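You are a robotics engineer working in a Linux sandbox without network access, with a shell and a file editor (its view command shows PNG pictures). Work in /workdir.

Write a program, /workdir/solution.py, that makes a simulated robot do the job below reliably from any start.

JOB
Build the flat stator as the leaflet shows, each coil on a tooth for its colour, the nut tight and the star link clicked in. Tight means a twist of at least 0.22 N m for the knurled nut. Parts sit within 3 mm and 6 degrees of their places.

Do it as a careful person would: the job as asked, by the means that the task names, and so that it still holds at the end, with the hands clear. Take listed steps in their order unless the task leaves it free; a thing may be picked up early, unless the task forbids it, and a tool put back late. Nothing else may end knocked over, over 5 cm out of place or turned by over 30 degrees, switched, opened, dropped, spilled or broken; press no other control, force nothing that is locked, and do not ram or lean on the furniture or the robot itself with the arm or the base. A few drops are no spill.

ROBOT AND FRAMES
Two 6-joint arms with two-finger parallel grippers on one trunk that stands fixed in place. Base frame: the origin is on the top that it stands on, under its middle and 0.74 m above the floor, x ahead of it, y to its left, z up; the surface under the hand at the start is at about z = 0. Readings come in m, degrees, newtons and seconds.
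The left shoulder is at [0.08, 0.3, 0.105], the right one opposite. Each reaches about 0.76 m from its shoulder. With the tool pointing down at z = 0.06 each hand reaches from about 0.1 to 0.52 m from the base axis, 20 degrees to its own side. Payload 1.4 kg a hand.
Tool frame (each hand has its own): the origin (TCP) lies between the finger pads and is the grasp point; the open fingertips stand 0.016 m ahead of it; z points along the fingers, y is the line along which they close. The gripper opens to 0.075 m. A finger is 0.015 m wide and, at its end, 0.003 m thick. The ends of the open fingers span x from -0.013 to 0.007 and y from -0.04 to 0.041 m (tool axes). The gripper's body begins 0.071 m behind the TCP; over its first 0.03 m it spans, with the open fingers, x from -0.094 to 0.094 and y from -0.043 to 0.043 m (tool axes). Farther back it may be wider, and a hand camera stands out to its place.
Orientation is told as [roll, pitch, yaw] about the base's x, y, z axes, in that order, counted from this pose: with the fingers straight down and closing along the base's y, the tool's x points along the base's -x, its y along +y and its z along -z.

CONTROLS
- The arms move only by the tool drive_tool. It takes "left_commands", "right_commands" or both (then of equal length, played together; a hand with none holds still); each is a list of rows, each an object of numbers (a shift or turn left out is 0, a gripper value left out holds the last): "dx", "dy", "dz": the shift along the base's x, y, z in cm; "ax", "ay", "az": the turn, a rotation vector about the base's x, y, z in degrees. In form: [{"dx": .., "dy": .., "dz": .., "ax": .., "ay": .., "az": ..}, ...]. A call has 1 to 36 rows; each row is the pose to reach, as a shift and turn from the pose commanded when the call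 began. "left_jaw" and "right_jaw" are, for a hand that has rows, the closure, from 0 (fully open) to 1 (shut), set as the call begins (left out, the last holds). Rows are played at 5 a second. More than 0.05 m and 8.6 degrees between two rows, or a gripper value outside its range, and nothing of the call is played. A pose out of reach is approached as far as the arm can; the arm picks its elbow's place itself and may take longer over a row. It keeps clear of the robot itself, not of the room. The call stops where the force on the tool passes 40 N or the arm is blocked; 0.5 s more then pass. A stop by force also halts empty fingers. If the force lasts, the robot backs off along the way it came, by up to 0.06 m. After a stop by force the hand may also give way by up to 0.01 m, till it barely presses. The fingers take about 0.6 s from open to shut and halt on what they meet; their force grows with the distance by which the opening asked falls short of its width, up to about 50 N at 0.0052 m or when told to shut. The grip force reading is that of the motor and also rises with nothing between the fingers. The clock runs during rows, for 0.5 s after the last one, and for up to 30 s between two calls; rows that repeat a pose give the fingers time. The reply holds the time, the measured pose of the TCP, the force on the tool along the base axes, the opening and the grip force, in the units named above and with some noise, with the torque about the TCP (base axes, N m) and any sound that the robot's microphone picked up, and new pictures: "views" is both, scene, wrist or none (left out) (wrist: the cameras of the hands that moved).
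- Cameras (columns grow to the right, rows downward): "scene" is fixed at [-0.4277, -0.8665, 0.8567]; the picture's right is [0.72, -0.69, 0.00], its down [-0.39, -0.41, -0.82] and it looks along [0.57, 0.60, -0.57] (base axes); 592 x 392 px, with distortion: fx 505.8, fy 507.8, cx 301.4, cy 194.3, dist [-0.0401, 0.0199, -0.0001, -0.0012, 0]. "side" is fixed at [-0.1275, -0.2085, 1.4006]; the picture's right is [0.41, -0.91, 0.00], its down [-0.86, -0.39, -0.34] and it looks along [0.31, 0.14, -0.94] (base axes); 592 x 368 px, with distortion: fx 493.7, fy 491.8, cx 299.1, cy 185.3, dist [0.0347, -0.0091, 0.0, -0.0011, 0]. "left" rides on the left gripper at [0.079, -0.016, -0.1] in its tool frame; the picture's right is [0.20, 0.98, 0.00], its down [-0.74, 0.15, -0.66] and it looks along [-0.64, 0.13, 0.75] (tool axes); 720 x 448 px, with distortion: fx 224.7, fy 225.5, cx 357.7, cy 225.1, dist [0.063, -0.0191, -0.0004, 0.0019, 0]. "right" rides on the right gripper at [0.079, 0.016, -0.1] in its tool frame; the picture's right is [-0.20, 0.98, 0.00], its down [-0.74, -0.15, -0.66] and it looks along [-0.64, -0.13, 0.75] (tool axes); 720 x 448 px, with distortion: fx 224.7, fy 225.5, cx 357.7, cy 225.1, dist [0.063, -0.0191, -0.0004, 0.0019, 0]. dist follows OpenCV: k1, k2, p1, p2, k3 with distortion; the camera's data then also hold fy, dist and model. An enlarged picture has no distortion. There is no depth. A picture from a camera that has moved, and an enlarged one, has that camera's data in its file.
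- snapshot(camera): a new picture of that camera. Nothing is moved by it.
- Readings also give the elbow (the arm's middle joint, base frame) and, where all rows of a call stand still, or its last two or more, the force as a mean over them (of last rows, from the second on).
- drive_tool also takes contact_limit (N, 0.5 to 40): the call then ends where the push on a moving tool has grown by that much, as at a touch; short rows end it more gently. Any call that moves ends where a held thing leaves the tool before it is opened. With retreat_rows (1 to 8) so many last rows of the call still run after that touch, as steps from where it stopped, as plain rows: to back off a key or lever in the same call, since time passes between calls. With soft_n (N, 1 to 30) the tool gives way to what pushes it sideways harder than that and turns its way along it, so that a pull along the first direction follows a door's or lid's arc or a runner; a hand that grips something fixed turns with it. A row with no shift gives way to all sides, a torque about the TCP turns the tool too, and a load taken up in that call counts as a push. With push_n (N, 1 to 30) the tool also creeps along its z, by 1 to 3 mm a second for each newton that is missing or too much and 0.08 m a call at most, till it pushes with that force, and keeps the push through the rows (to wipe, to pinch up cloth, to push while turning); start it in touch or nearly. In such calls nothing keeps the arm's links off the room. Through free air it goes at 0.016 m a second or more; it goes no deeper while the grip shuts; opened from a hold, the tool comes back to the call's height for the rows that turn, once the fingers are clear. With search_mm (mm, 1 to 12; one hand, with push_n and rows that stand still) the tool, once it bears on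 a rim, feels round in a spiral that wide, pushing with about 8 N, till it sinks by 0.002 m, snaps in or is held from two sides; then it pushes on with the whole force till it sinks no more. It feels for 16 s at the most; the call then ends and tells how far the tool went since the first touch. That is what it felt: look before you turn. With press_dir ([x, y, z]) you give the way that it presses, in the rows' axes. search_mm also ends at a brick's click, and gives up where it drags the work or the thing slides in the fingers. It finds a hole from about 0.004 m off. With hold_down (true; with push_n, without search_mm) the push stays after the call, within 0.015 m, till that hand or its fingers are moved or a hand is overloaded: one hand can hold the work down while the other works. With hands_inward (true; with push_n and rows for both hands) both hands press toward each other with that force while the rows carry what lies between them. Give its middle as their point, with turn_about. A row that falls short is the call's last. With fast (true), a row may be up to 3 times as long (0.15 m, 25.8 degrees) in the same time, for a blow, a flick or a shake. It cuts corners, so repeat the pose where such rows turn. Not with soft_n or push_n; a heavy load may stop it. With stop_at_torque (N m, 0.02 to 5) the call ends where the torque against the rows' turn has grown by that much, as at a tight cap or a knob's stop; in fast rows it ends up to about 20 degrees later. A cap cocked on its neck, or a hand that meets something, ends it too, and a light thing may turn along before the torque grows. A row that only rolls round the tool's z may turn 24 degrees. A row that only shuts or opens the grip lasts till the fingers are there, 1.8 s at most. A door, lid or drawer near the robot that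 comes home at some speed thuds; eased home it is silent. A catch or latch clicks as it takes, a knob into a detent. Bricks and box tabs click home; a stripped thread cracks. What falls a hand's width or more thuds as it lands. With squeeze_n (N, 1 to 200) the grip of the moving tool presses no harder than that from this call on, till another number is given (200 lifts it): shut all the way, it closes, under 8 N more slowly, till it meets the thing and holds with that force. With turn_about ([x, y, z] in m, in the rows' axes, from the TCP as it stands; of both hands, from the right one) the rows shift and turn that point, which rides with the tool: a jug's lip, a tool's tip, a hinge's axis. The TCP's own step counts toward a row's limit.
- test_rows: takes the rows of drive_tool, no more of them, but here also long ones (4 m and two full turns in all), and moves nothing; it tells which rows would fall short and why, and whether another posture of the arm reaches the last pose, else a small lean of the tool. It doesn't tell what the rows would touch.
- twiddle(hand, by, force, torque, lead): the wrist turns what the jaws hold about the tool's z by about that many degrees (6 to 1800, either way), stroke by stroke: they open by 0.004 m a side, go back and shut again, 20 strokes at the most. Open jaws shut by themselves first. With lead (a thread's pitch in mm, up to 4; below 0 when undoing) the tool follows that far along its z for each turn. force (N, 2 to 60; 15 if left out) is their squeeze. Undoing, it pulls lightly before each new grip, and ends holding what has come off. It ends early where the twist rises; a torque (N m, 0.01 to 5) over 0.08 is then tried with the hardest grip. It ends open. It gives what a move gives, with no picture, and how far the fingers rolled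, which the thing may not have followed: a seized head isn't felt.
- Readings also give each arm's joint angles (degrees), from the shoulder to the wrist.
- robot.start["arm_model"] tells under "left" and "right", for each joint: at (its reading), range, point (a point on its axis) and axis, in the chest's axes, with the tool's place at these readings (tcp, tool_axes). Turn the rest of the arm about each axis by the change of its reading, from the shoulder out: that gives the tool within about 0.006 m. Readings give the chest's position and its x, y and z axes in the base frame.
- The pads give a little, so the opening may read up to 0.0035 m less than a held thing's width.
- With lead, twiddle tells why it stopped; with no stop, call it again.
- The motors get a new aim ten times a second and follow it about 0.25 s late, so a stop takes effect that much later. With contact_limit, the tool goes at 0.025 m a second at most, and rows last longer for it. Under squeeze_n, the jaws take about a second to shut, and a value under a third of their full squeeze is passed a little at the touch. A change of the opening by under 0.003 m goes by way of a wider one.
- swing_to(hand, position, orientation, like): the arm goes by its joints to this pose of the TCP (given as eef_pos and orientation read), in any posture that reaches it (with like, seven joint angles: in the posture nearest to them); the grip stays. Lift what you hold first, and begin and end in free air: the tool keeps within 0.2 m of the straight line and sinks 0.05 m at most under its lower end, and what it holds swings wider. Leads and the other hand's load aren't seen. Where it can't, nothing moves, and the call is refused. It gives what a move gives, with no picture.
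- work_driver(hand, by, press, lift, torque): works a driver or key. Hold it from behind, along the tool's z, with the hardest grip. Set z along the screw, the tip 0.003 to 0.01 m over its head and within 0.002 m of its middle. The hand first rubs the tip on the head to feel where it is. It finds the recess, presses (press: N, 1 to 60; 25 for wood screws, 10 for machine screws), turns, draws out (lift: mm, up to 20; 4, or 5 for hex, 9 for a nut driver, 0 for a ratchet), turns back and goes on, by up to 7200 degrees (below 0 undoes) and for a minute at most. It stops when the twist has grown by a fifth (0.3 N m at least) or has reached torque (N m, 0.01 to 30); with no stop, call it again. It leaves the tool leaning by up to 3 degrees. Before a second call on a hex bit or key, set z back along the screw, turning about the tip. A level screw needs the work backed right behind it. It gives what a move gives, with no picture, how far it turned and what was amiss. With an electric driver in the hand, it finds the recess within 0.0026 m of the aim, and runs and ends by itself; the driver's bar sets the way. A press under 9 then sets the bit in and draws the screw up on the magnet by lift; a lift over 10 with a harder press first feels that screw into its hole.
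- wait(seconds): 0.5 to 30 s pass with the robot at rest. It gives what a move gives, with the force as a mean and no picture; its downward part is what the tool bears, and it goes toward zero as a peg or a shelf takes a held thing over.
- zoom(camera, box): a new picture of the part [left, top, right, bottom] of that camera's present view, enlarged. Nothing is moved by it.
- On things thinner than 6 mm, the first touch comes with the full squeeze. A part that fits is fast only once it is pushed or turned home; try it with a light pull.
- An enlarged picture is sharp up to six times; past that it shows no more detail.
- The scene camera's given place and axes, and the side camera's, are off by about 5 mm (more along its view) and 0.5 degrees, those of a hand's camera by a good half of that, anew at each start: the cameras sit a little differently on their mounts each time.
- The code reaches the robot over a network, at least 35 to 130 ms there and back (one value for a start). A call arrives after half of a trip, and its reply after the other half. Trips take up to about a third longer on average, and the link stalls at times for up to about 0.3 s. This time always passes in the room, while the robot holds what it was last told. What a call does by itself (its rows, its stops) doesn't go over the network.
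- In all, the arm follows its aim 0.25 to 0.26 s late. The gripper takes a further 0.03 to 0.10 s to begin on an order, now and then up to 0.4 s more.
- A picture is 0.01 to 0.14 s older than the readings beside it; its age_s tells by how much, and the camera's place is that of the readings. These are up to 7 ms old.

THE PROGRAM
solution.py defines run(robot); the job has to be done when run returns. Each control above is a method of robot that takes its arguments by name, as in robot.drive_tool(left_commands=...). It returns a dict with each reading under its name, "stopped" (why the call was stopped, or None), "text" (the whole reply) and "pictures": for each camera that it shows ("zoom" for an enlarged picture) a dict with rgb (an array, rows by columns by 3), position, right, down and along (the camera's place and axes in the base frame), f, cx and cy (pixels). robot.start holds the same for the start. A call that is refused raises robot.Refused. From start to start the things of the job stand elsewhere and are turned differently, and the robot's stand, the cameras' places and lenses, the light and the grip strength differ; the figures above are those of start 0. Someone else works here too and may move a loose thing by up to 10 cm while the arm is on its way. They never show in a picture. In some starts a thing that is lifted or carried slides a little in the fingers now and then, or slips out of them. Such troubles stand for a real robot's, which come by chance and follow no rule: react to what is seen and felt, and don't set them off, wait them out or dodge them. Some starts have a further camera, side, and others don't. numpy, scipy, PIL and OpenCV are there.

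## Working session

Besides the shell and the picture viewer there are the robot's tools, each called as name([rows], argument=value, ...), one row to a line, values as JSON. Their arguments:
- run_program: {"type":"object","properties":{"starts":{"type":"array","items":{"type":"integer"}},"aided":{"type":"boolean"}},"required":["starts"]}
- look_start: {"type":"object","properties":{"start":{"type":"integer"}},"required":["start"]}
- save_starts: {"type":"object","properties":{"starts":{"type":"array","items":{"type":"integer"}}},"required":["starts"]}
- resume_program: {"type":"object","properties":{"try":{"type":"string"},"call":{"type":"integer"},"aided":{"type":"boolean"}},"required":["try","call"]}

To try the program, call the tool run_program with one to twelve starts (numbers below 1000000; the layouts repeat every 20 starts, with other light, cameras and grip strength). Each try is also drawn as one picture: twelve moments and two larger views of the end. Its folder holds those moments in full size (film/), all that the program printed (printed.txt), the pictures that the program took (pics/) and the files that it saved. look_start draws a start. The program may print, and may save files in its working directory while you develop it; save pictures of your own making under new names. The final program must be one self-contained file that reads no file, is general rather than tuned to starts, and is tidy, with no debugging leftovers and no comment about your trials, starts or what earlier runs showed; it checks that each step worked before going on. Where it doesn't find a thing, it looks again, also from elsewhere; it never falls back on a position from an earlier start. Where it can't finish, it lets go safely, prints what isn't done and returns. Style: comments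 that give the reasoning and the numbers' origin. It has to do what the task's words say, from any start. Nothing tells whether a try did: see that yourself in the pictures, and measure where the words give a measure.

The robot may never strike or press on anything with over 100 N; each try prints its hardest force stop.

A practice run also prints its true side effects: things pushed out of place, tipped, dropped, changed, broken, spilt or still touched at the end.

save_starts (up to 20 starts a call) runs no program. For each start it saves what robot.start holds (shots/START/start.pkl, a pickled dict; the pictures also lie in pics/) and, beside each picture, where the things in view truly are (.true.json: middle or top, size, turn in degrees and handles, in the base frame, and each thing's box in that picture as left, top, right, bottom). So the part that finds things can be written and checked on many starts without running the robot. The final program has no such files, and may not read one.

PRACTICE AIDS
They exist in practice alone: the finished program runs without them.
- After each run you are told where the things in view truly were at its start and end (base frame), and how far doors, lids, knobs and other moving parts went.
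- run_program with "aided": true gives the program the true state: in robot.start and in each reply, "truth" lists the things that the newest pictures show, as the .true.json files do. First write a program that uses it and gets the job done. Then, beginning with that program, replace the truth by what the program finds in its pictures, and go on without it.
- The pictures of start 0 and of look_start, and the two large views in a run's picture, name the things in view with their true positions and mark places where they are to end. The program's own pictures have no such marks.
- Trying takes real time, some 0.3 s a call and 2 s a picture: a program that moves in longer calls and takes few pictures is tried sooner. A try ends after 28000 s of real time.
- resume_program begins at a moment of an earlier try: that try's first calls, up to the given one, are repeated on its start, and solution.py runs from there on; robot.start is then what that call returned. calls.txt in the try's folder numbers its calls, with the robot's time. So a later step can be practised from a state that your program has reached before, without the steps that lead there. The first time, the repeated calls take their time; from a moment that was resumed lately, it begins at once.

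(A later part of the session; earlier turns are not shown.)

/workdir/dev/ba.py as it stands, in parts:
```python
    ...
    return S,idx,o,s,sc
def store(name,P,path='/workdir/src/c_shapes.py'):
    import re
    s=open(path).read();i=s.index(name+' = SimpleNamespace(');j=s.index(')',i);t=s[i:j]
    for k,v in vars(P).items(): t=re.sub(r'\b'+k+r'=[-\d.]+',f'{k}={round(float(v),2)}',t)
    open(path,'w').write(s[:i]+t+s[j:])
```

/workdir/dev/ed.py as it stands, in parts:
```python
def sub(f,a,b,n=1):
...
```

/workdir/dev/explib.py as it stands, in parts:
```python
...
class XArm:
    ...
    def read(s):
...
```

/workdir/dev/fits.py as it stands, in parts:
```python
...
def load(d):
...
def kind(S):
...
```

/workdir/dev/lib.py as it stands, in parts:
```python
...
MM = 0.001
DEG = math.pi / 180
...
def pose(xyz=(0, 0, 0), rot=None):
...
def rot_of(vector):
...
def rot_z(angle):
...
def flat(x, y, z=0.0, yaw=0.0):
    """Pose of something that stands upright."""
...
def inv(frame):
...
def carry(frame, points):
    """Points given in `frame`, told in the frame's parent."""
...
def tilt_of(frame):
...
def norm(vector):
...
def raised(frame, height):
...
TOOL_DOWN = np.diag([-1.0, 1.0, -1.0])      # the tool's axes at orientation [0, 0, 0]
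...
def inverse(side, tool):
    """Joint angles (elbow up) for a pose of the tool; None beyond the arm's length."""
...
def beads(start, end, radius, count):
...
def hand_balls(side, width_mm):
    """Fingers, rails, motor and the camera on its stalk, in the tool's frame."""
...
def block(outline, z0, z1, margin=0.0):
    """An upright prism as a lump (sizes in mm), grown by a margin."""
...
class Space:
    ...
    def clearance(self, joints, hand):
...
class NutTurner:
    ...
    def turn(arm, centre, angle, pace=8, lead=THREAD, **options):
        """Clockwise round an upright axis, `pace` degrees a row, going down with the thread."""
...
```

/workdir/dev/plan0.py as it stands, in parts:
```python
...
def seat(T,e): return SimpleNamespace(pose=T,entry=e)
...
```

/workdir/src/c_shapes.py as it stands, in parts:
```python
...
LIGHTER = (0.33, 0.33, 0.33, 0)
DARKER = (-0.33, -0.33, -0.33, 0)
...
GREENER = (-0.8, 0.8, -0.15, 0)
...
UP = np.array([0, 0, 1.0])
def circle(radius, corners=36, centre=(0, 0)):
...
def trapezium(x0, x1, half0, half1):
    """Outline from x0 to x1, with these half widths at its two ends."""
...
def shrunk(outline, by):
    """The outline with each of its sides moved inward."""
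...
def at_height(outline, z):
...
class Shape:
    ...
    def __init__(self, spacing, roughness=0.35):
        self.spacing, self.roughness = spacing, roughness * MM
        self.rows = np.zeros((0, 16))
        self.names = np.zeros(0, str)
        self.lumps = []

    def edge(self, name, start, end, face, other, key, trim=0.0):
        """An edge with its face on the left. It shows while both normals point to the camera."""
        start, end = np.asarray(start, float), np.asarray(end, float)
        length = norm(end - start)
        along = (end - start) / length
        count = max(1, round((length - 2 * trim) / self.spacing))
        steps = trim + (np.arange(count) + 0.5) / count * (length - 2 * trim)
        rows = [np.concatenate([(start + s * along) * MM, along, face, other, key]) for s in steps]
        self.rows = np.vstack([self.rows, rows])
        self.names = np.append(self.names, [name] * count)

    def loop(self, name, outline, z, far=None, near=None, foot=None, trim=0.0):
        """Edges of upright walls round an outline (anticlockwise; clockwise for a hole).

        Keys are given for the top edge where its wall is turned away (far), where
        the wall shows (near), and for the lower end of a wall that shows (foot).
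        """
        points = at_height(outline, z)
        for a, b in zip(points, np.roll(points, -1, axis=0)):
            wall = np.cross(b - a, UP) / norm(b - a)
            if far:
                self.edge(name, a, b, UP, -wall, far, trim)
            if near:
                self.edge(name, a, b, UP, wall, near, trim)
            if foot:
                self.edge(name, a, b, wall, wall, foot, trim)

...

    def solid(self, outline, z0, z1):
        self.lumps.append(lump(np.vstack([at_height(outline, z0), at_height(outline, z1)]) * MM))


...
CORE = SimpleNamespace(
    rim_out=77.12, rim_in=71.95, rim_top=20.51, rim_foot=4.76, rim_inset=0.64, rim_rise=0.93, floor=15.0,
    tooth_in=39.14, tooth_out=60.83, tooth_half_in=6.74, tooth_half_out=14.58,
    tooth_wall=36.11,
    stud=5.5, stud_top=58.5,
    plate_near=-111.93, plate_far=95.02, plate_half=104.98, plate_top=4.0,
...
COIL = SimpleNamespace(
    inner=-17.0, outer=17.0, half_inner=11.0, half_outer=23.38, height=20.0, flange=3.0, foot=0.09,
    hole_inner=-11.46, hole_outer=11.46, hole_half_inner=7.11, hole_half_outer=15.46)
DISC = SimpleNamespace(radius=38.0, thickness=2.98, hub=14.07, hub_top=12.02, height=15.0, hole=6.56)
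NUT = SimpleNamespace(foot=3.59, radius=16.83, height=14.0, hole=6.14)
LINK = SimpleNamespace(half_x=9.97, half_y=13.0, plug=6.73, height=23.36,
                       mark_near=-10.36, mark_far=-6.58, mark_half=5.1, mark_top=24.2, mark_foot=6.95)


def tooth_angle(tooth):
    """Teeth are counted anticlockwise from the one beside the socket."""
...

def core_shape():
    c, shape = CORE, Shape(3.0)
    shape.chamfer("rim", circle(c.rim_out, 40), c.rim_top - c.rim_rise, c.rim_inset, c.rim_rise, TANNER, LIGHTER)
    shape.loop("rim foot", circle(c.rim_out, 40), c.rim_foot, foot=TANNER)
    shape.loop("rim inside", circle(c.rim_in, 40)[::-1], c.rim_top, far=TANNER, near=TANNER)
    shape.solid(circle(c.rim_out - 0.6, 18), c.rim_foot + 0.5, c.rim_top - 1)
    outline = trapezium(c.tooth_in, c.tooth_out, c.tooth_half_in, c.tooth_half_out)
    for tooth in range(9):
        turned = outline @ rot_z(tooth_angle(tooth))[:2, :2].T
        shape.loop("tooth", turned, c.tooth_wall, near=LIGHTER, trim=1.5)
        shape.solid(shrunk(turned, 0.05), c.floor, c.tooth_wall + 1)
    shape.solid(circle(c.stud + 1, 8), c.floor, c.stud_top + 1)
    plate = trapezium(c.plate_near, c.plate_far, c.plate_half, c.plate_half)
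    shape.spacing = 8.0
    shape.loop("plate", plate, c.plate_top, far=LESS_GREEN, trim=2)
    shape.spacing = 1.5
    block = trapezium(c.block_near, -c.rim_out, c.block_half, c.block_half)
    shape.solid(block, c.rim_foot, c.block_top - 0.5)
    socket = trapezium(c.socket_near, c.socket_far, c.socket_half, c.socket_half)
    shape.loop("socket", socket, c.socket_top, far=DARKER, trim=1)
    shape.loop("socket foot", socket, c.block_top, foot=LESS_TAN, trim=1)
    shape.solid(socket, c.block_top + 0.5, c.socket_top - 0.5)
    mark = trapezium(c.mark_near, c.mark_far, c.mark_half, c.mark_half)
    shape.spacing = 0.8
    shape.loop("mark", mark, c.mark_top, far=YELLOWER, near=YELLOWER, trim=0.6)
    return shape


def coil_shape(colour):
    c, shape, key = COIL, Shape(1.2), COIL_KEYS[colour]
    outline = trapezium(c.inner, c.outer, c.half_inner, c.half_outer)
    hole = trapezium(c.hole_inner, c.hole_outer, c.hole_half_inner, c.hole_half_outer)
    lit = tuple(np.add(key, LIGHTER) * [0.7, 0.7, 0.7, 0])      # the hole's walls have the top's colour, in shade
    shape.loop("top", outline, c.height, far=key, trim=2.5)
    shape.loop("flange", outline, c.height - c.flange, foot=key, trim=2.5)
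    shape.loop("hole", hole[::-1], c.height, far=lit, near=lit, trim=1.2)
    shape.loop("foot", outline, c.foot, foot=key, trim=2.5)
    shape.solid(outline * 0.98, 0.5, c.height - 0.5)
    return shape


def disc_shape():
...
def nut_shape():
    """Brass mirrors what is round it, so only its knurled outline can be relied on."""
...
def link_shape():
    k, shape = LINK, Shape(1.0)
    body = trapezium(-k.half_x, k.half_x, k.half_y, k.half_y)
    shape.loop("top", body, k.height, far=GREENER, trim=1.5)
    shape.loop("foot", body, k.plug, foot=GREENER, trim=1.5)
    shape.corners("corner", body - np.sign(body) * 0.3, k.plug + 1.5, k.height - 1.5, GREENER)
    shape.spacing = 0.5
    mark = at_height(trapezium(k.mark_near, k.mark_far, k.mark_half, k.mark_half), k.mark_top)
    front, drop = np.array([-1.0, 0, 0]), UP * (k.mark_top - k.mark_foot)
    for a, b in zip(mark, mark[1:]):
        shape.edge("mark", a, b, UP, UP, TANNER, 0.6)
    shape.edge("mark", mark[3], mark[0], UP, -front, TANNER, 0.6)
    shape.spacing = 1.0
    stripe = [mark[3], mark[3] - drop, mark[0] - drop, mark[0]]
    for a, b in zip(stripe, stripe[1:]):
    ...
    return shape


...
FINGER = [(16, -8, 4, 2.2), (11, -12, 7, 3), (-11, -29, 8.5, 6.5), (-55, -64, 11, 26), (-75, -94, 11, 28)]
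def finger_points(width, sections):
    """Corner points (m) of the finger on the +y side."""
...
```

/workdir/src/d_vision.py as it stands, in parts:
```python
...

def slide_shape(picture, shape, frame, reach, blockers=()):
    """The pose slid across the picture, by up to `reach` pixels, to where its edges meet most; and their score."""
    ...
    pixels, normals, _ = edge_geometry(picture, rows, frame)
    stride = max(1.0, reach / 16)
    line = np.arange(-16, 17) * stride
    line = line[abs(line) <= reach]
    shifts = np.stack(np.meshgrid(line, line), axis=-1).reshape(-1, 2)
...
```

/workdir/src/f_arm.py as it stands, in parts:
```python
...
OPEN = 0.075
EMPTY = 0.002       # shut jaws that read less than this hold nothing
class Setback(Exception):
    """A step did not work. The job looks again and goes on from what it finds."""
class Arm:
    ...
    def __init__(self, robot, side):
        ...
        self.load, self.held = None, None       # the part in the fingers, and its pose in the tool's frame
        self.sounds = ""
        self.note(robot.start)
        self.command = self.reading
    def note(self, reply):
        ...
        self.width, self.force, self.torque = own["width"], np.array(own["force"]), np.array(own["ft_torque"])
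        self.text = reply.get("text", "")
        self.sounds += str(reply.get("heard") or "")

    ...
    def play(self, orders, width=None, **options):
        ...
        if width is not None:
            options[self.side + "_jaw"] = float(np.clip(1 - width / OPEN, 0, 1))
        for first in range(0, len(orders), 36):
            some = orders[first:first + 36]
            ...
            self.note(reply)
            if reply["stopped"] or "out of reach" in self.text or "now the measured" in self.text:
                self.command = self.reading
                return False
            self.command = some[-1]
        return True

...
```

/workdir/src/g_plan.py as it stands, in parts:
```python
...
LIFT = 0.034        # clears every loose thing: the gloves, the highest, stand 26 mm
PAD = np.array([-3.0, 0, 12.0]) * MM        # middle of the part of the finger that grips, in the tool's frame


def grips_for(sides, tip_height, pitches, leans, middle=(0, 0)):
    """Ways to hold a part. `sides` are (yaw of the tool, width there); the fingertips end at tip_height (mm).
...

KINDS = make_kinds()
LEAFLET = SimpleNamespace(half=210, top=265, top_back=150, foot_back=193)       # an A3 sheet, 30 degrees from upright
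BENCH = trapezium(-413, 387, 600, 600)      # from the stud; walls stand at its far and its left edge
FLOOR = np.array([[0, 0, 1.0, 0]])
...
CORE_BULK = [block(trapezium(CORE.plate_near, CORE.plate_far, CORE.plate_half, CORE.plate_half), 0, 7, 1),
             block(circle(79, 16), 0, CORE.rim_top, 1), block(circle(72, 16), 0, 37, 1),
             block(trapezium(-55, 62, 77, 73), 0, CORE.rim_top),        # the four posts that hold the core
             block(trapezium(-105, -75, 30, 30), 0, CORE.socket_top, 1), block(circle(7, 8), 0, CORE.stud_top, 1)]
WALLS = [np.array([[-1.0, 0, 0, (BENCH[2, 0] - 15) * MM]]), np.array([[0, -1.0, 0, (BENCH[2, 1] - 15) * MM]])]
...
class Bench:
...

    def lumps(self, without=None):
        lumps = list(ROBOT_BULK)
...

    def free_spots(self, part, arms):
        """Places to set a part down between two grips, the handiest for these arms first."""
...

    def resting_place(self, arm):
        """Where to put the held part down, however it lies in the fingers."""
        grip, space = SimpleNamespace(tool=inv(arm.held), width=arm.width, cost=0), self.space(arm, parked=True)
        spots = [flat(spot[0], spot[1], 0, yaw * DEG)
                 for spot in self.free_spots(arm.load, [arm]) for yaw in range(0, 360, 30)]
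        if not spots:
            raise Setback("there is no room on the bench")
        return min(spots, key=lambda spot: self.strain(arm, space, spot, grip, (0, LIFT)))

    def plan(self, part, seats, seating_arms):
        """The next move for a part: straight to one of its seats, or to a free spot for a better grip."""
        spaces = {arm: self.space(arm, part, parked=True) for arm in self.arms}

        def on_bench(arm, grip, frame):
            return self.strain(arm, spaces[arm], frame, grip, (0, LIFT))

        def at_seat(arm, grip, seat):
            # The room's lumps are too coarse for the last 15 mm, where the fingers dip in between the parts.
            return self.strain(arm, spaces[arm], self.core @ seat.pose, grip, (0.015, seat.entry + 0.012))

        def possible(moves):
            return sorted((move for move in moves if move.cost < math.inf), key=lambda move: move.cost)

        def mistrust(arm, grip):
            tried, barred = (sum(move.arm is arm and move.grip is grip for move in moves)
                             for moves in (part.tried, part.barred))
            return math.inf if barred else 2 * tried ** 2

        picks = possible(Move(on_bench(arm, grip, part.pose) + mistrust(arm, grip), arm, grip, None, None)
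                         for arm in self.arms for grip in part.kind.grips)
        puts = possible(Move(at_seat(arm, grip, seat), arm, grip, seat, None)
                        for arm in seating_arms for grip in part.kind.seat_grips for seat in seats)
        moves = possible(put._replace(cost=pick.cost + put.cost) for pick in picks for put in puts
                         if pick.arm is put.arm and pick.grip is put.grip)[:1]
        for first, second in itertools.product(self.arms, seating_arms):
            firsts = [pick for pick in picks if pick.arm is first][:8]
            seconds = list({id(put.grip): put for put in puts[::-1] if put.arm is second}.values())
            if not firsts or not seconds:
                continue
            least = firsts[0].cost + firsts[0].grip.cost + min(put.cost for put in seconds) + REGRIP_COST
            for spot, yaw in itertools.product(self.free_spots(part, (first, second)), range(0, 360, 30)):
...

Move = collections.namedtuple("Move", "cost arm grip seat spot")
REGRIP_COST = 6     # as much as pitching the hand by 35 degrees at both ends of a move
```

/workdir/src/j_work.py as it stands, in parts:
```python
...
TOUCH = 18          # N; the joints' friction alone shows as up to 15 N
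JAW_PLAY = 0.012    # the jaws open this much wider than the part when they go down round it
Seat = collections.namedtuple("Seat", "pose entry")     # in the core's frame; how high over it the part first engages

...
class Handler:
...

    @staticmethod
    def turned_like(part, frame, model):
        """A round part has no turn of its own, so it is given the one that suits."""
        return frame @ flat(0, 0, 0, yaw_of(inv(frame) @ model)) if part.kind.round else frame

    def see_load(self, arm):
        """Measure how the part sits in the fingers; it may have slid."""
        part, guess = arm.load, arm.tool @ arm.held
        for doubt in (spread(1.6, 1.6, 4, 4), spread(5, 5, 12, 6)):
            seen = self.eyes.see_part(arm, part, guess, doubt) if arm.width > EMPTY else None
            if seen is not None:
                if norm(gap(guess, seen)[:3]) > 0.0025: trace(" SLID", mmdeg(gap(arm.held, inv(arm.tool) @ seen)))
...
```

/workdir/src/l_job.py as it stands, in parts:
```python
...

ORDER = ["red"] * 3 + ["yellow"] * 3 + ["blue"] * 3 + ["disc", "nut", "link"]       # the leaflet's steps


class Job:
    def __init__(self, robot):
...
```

View /workdir/dev/m.png

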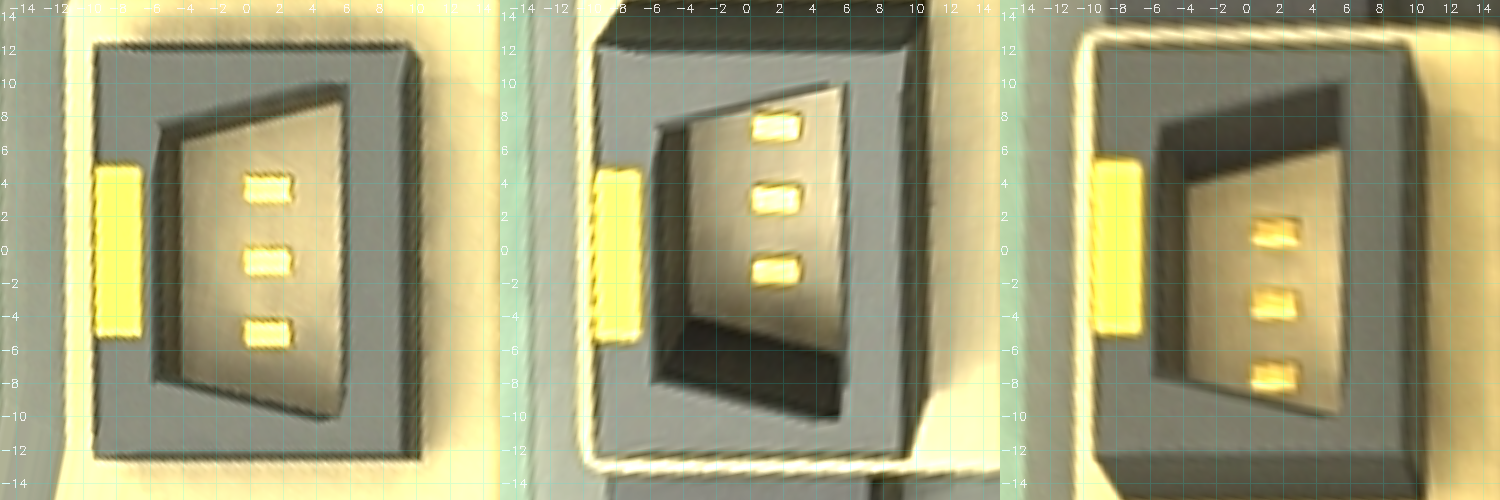

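```bash
cd /workdir && cp -r src /tmp/src_020 && cd dev && python3 - <<'E'
from ed import sub
import re
f='/workdir/src/c_shapes.py';s=open(f).read()
s=s.replace('        self.names = np.zeros(0, str)\n','').replace('        self.names = np.append(self.names, [name] * count)\n','')
s=s.replace('(self, name, ','(self, ').replace('self.edge(name, ','self.edge(')
s=re.sub(r'(shape\.(?:edge|loop|chamfer|corners))\("[a-z ]+", ',r'\1(',s)
open(f,'w').write(s)
sub('c_shapes.py','''near=None, foot=None, trim=0.0):
        """Edges of upright''','''near=None, foot=None, under=None, trim=0.0):
        """Edges of upright''')
sub('c_shapes.py','''        Keys are given for the top edge where its wall is turned away (far), where
        the wall shows (near), and for the lower end of a wall that shows (foot).
''','''        Keys are given for the top edge where its wall is turned away (far) or shows
        (near), and for the lower edge of a wall that shows (foot) or is turned away (under).
''')
sub('c_shapes.py','''                self.edge(a, b, wall, wall, foot, trim)
''','''                self.edge(a, b, wall, UP + 0.3 * wall, foot, trim)
            if under:
                self.edge(b, a, -UP, -wall, under, trim)
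''')
sub('c_shapes.py','''    def solid(self''','''    def double(self, z):
        """Add the edges so far once more, turned upside down about the line along x at this height."""
        flipped = self.rows * ([1, -1, -1] * 4 + [1] * 4)
        flipped[:, 2] += 2 * z * MM
        self.rows = np.vstack([self.rows, flipped])

    def solid(self''')
sub('c_shapes.py','''    shape.solid(outline * 0.98''','''    shape.double(c.height / 2)
    shape.solid(outline * 0.98''')
sub('c_shapes.py','''k.height - 1.5, GREENER)
    shape.spacing = 0.5
''','''k.height - 1.5, GREENER)
    shape.double((k.plug + k.height) / 2)
    shape.spacing = 0.5
    plug = trapezium(-k.plug_x, k.plug_x, k.plug_half_near, k.plug_half_far)
    shape.loop(plug, 0, under=DARKER, trim=1)
    shape.solid(plug, 0.3, k.plug)
''')
sub('c_shapes.py','''plug=6.73, height=23.36,
''','''height=23.36,
                       plug=6.73, plug_x=4.8, plug_half_near=6.8, plug_half_far=9.0,
''')
# vision
sub('d_vision.py','''def slide_shape(picture, shape, frame, reach, blockers=()):''','''def slide_shape(picture, shape, frame, reach, blockers=(), steps=16):''')
sub('d_vision.py','''reach / 16)
    line = np.arange(-16, 17) * stride
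    line = line[abs(line) <= reach]''','''reach / steps)
    line = np.arange(-steps, steps + 1) * stride
    line = line[abs(line) < reach + 0.5]''')
# arm
sub('f_arm.py','''        self.sounds = ""
        self.note''','''        self.sounds, self.shut = "", False
        self.note''')
sub('f_arm.py','''            options[self.side + "_jaw"] = float(np.clip(1 - width / OPEN, 0, 1))
''','''            options[self.side + "_jaw"], self.shut = float(np.clip(1 - width / OPEN, 0, 1)), width == 0
''')
sub('f_arm.py','''            if reply["stopped"] or "out of reach" in self.text or "now the measured" in self.text:
                self.command = self.reading
                return False
            self.command = some[-1]
''','''            stopped = reply["stopped"] or "out of reach" in reply["text"] or "now the measured" in reply["text"]
            self.command = self.reading if stopped else some[-1]
            if self.load is not None and self.width < EMPTY:
                raise Setback(f"the {self.load.kind.name} has slipped out of the fingers")
            if stopped:
                return False
''')
sub('f_arm.py','''        self.text = reply.get("text", "")
''','')
f='/workdir/src/g_plan.py';s=open(f).read()
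a=s.index('def grips_for');b=s.index('KINDS = make_kinds()')
s=s[:a]+'''def grips_for(base, width, pitches, leans=(0,), twists=(0,), cost=0):
    """Ways to hold a part. The fingers come down on the frame `base` and close along its y, on this width (mm).

    A pitch turns the hand about its closing line, so the pads stay flat on the
    part. A lean or twist turns that line; the part then squares itself in the
    fingers, which only does for fetching it from an awkward place.
    """
    def tool(*angles):
        rot = Rotation.from_euler("yxz", angles, degrees=True).as_matrix() @ TOOL_DOWN
        tips = finger_points(width * MM, FINGER[:2])
        higher_tip = max(((tips * [1, s, 1]) @ rot[2]).min() for s in (1, -1))
        return base @ pose([*-(rot @ PAD)[:2], -higher_tip], rot)

    return [SimpleNamespace(tool=tool(pitch, lean, twist), held=inv(tool(pitch, 0, 0)), width=width * MM, pitch=pitch,
                            square=not (lean or twist or cost), cost=cost + (pitch / 20) ** 2 + abs(lean) / 2 + abs(twist) / 4)
            for pitch, lean, twist in itertools.product(pitches, leans, twists)]


def spare_grips(middle, widths):
    """Grips from all sides, for a part that has fallen or is hemmed in. Widths along x, y and z; 0 where it slopes."""
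    turns = [(turn, widths[abs(turn[:, 1]).argmax()]) for turn in Rotation.create_group("O").as_matrix()]
    return [grip for turn, width in turns if width for grip in
            grips_for(pose(UP * middle * MM, turn), width, range(-45, 46, 15), (0, -10, 10), (0, -12, 12), 8)]


def make_kind(name, shape, tints, tiers, grips, spares, seat_pitches):
    """`tiers` are the (outline, top) of the prisms that enclose the part, the widest first."""
    outline, height = tiers[0][0], tiers[-1][1] * MM
    foot = at_height(shrunk(outline, 2), 2)
    balls = np.vstack([beads(a, b, 2, math.ceil(norm(b - a) / 12) + 1)[1:]
                       for a, b in zip(foot, np.roll(foot, 1, axis=0))]) * MM
    return SimpleNamespace(name=name, shape=shape, tints=tints, balls=balls, height=height, round=len(outline) > 4,
                           radius=np.linalg.norm(outline, axis=1).max() * MM,
                           corners=np.vstack([at_height(tier, z) for tier, top in tiers for z in (0, top)]) * MM,
                           bulk=[block(tier, 0, top, 1) for tier, top in tiers], grips=grips, spares=spares,
                           seat_grips=[grip for grip in grips if grip.pitch in seat_pitches and grip.square])


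def make_kinds():
    kinds, pitches, leans = {}, (0, -10, 10, -20, 20, -30, 30, -38), (0, -10, 10)

    def all_round(tips, width):
        return [grip for yaw in range(0, 360, 20)
                for grip in grips_for(flat(0, 0, tips * MM, yaw * DEG), width, (0, -15, 15, -30))]

    # A coil's only parallel sides are its two ends, so the fingers close along its x.
    # Where there is no room for that, they pinch one of its walls.
    length, wall = COIL.outer - COIL.inner, COIL.outer - COIL.hole_outer
    grips = [grip for yaw in (90, -90) for grip in grips_for(flat(0, 0, 0.011, yaw * DEG), length, pitches, leans)]
    spares = spare_grips(COIL.height / 2, (length, 0, COIL.height))
    for (x, y, yaw), about in itertools.product(((14.2, 0, 90), (-2.1, 13.5, 20), (-2.1, -13.5, -20)), (0, 180)):
        base = flat(x * MM, y * MM, 0.0125, (yaw + about) * DEG)
        grips += grips_for(base, wall, (-15, -30), leans, cost=8)
        spares += grips_for(base, wall, (-7, -22, -37), (0, -10, 10, -20, 20), (0, -12, 12), 10)
    tiers = [(trapezium(COIL.inner, COIL.outer, COIL.half_inner, COIL.half_outer), COIL.height)]
    for colour, tints in (("red", ["red"]), ("yellow", ["yellow", "nut"]), ("blue", ["blue"])):
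        kinds[colour] = make_kind(colour + " coil", coil_shape(colour), tints, tiers, grips, spares, (0, -10, -20))
    tiers = [(circle(DISC.radius, 16), DISC.thickness), (circle(DISC.hub, 8), DISC.height)]
    kinds["disc"] = make_kind("clamp disc", disc_shape(), ["disc"], tiers, all_round(5, 2 * DISC.hub),
                              spare_grips(7, (2 * DISC.hub, 2 * DISC.hub, 0)), (0, -15))
    kinds["nut"] = make_kind("knurled nut", nut_shape(), ["yellow", "nut"], [(circle(NUT.radius, 12), NUT.height)],
                             all_round(3, 2 * NUT.radius), spare_grips(7, (2 * NUT.radius, 2 * NUT.radius, 0)), (0,))
    widths = (2 * LINK.half_x, 2 * LINK.half_y, 0)
    grips = [grip for quarter in range(4)
             for grip in grips_for(flat(0, 0, 0.011, quarter * 90 * DEG), widths[1 - quarter % 2], pitches, leans)]
    tiers = [(trapezium(-LINK.half_x, LINK.half_x, LINK.half_y, LINK.half_y), LINK.height)]
    kinds["link"] = make_kind("star link", link_shape(), ["link"], tiers, grips, spare_grips(14, widths), (0,))
    return kinds


def hovering(frame, grip):
    """The open hand over a part, on a line that runs along the faces that it is to grip."""
    normal = frame[:3, :3] @ grip.held[1, :3]
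    return pose(LIFT * (UP - normal * normal[2])) @ frame @ grip.tool


def resting(kind, held):
    """How a part stands when it is let go: as nearly upright as it gets with the hand leaning by 48 degrees."""
    fingers = held[2, :3]
    axis = np.cross(UP, fingers) + 1e-6 * held[1, :3]
    rot = rot_of(axis / norm(axis) * max(0, math.pi - tilt_of(held) - 48 * DEG))
    return pose(-UP * (kind.corners @ rot[2]).min(), rot)


'''+s[b:]
a=s.index('    @staticmethod\n    def strain');b=s.index('    def free_spots')
s=s[:a]+'''    @staticmethod
    def strain(arm, space, tool, width, lifts=(0, LIFT)):
        """How awkward it is to have the hand at these heights over a pose; infinite if it can't be done."""
        way = [inverse(arm.side, raised(tool, lift)) for lift in lifts] if tool[2, 2] < -0.5 else [None]
        room = min(arm.room(joints) for joints in way)
        if room < 3 * DEG:
            return math.inf
        clear = min(space.clearance(joints, hand_balls(arm.side, round((width + JAW_PLAY) / MM))) for joints in way)
        return math.inf if clear < 0 else 2 * max(0, 1 - room / (12 * DEG)) + 4 * max(0, 1 - clear / 0.006)

'''+s[b:]
a=s.index('    def resting_place');b=s.index('Move = collections')
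s=s[:a]+'''    def resting_place(self, arm):
        """Where to put the held part down, however it lies in the fingers."""
        space, rest = self.space(arm, parked=True), resting(arm.load.kind, arm.held)
        spots = [flat(spot[0], spot[1], 0, yaw * DEG) @ rest
                 for spot in self.free_spots(arm.load, [arm]) for yaw in range(0, 360, 30)]
        if not spots:
            raise Setback("there is no room on the bench")
        return min(spots, key=lambda spot: self.strain(arm, space, spot @ inv(arm.held), arm.width))

    def plan(self, part, seats, seating_arms):
        """The next move for a part: straight to one of its seats, or to a free spot for a better grip."""
        return (self.plan_with(part.kind.grips, part, seats, seating_arms)
                or self.plan_with(part.kind.spares, part, seats, seating_arms))

    def plan_with(self, grips, part, seats, seating_arms):
        spaces = {arm: self.space(arm, part, parked=True) for arm in self.arms}

        def taking(arm, grip, frame):
            return grip.cost + self.strain(arm, spaces[arm], frame @ grip.tool, grip.width)

        def seating(arm, grip, seat):
            # The hand's balls are too coarse for the last 15 mm, where the fingers dip in between the parts.
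            tool = self.core @ seat.pose @ grip.tool
            return grip.cost + self.strain(arm, spaces[arm], tool, grip.width, (0.015, seat.entry + 0.012))

        def set_down(pick, frame):
            spot = frame @ resting(part.kind, pick.grip.held)
            strain = self.strain(pick.arm, spaces[pick.arm], spot @ inv(pick.grip.held), pick.grip.width)
            return pick._replace(cost=pick.cost + strain + REGRIP_COST, spot=spot)

        def mistrust(arm, grip):
            tried, barred = (sum(move.arm is arm and move.grip is grip for move in moves)
                             for moves in (part.tried, part.barred))
            return math.inf if barred else 2 * tried ** 2 + tilt_of(resting(part.kind, grip.held)) / (2 * DEG)

        def possible(moves):
            return sorted((move for move in moves if move.cost < math.inf), key=lambda move: move.cost)

        picks = possible(Move(taking(arm, grip, part.pose), arm, grip, None, None) for arm in self.arms for grip in grips)
        picks = possible(pick._replace(cost=pick.cost + mistrust(pick.arm, pick.grip)) for pick in picks)
        puts = possible(Move(seating(arm, grip, seat), arm, grip, seat, None)
                        for arm in seating_arms for grip in part.kind.seat_grips for seat in seats)
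        moves = possible(put._replace(cost=pick.cost + put.cost) for pick in picks for put in puts
                         if pick.arm is put.arm and pick.grip is put.grip)[:1]
        for first, second in itertools.product(self.arms, seating_arms):
            firsts = [pick for pick in picks if pick.arm is first][:8]
            seconds = list({id(put.grip): put for put in puts[::-1] if put.arm is second}.values())
            if not firsts or not seconds:
                continue
            least = firsts[0].cost + min(put.cost for put in seconds) + REGRIP_COST
            for spot, yaw in itertools.product(self.free_spots(part, (first, second)), range(0, 360, 30)):
                if moves and moves[0].cost <= least + 0.5:
                    break
                frame = flat(spot[0], spot[1], 0, yaw * DEG)
                for down in possible(set_down(pick, frame) for pick in firsts)[:1]:
                    rest = min(put.cost + taking(second, put.grip, frame) for put in seconds)
                    moves = possible(moves + [down._replace(cost=down.cost + rest)])[:1]
        return moves[0] if moves else None


'''+s[b:]
open(f,'w').write(s)
sub('g_plan.py','''PAD = np''','''JAW_PLAY = 0.012    # the jaws open this much wider than the part when they go down round it
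PAD = np''')
sub('j_work.py','''JAW_PLAY = 0.012    # the jaws open this much wider than the part when they go down round it
''','')
sub('g_plan.py','''             block(circle(79, 16), 0, CORE.rim_top, 1), block(circle(72, 16), 0, 37, 1),
             block(trapezium(-55, 62, 77, 73), 0, CORE.rim_top),        # the four posts that hold the core
''','''             block(circle(79, 16), 0, CORE.rim_top - 1, 1), *(block(tooth_outline(tooth), 0, 37, 1) for tooth in range(9)),
             block(trapezium(-55, 62, 77, 73), 0, CORE.rim_top),        # the four posts that hold the core
''')
sub('c_shapes.py','''def core_shape():''','''def tooth_outline(tooth):
    outline = trapezium(CORE.tooth_in, CORE.tooth_out, CORE.tooth_half_in, CORE.tooth_half_out)
    return outline @ rot_z(tooth_angle(tooth))[:2, :2].T


def core_shape():''')
sub('c_shapes.py','''    outline = trapezium(c.tooth_in, c.tooth_out, c.tooth_half_in, c.tooth_half_out)
    for tooth in range(9):
        turned = outline @ rot_z(tooth_angle(tooth))[:2, :2].T
        shape.loop(turned, c.tooth_wall, near=LIGHTER, trim=1.5)
        shape.solid(shrunk(turned, 0.05)''','''    for tooth in range(9):
        shape.loop(tooth_outline(tooth), c.tooth_wall, near=LIGHTER, trim=1.5)
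        shape.solid(shrunk(tooth_outline(tooth), 0.05)''')
sub('g_plan.py','''    def lumps(self''','''    def lacking(self):
        """The kinds of which fewer are known than the stator needs."""
        return [kind for name, kind in KINDS.items() if sum(part.kind is kind for part in self.parts) < ORDER.count(name)]

    def on_core(self, point):
        x, y, _ = carry(inv(self.core), point) / MM
        return CORE.plate_near < x < CORE.plate_far and abs(y) < CORE.plate_half

    def lumps(self''')
sub('g_plan.py','''KINDS = make_kinds()
''','''KINDS = make_kinds()
ORDER = ["red"] * 3 + ["yellow"] * 3 + ["blue"] * 3 + ["disc", "nut", "link"]       # the leaflet's steps
''')
sub('l_job.py','''ORDER = ["red"] * 3 + ["yellow"] * 3 + ["blue"] * 3 + ["disc", "nut", "link"]       # the leaflet's steps


''','')
E
grep -n "SimpleNamespace(name" /workdir/src/g_plan.py
```

```text
41:    return SimpleNamespace(name=name, shape=shape, tints=tints, balls=balls, height=height, round=len(outline) > 4,
```

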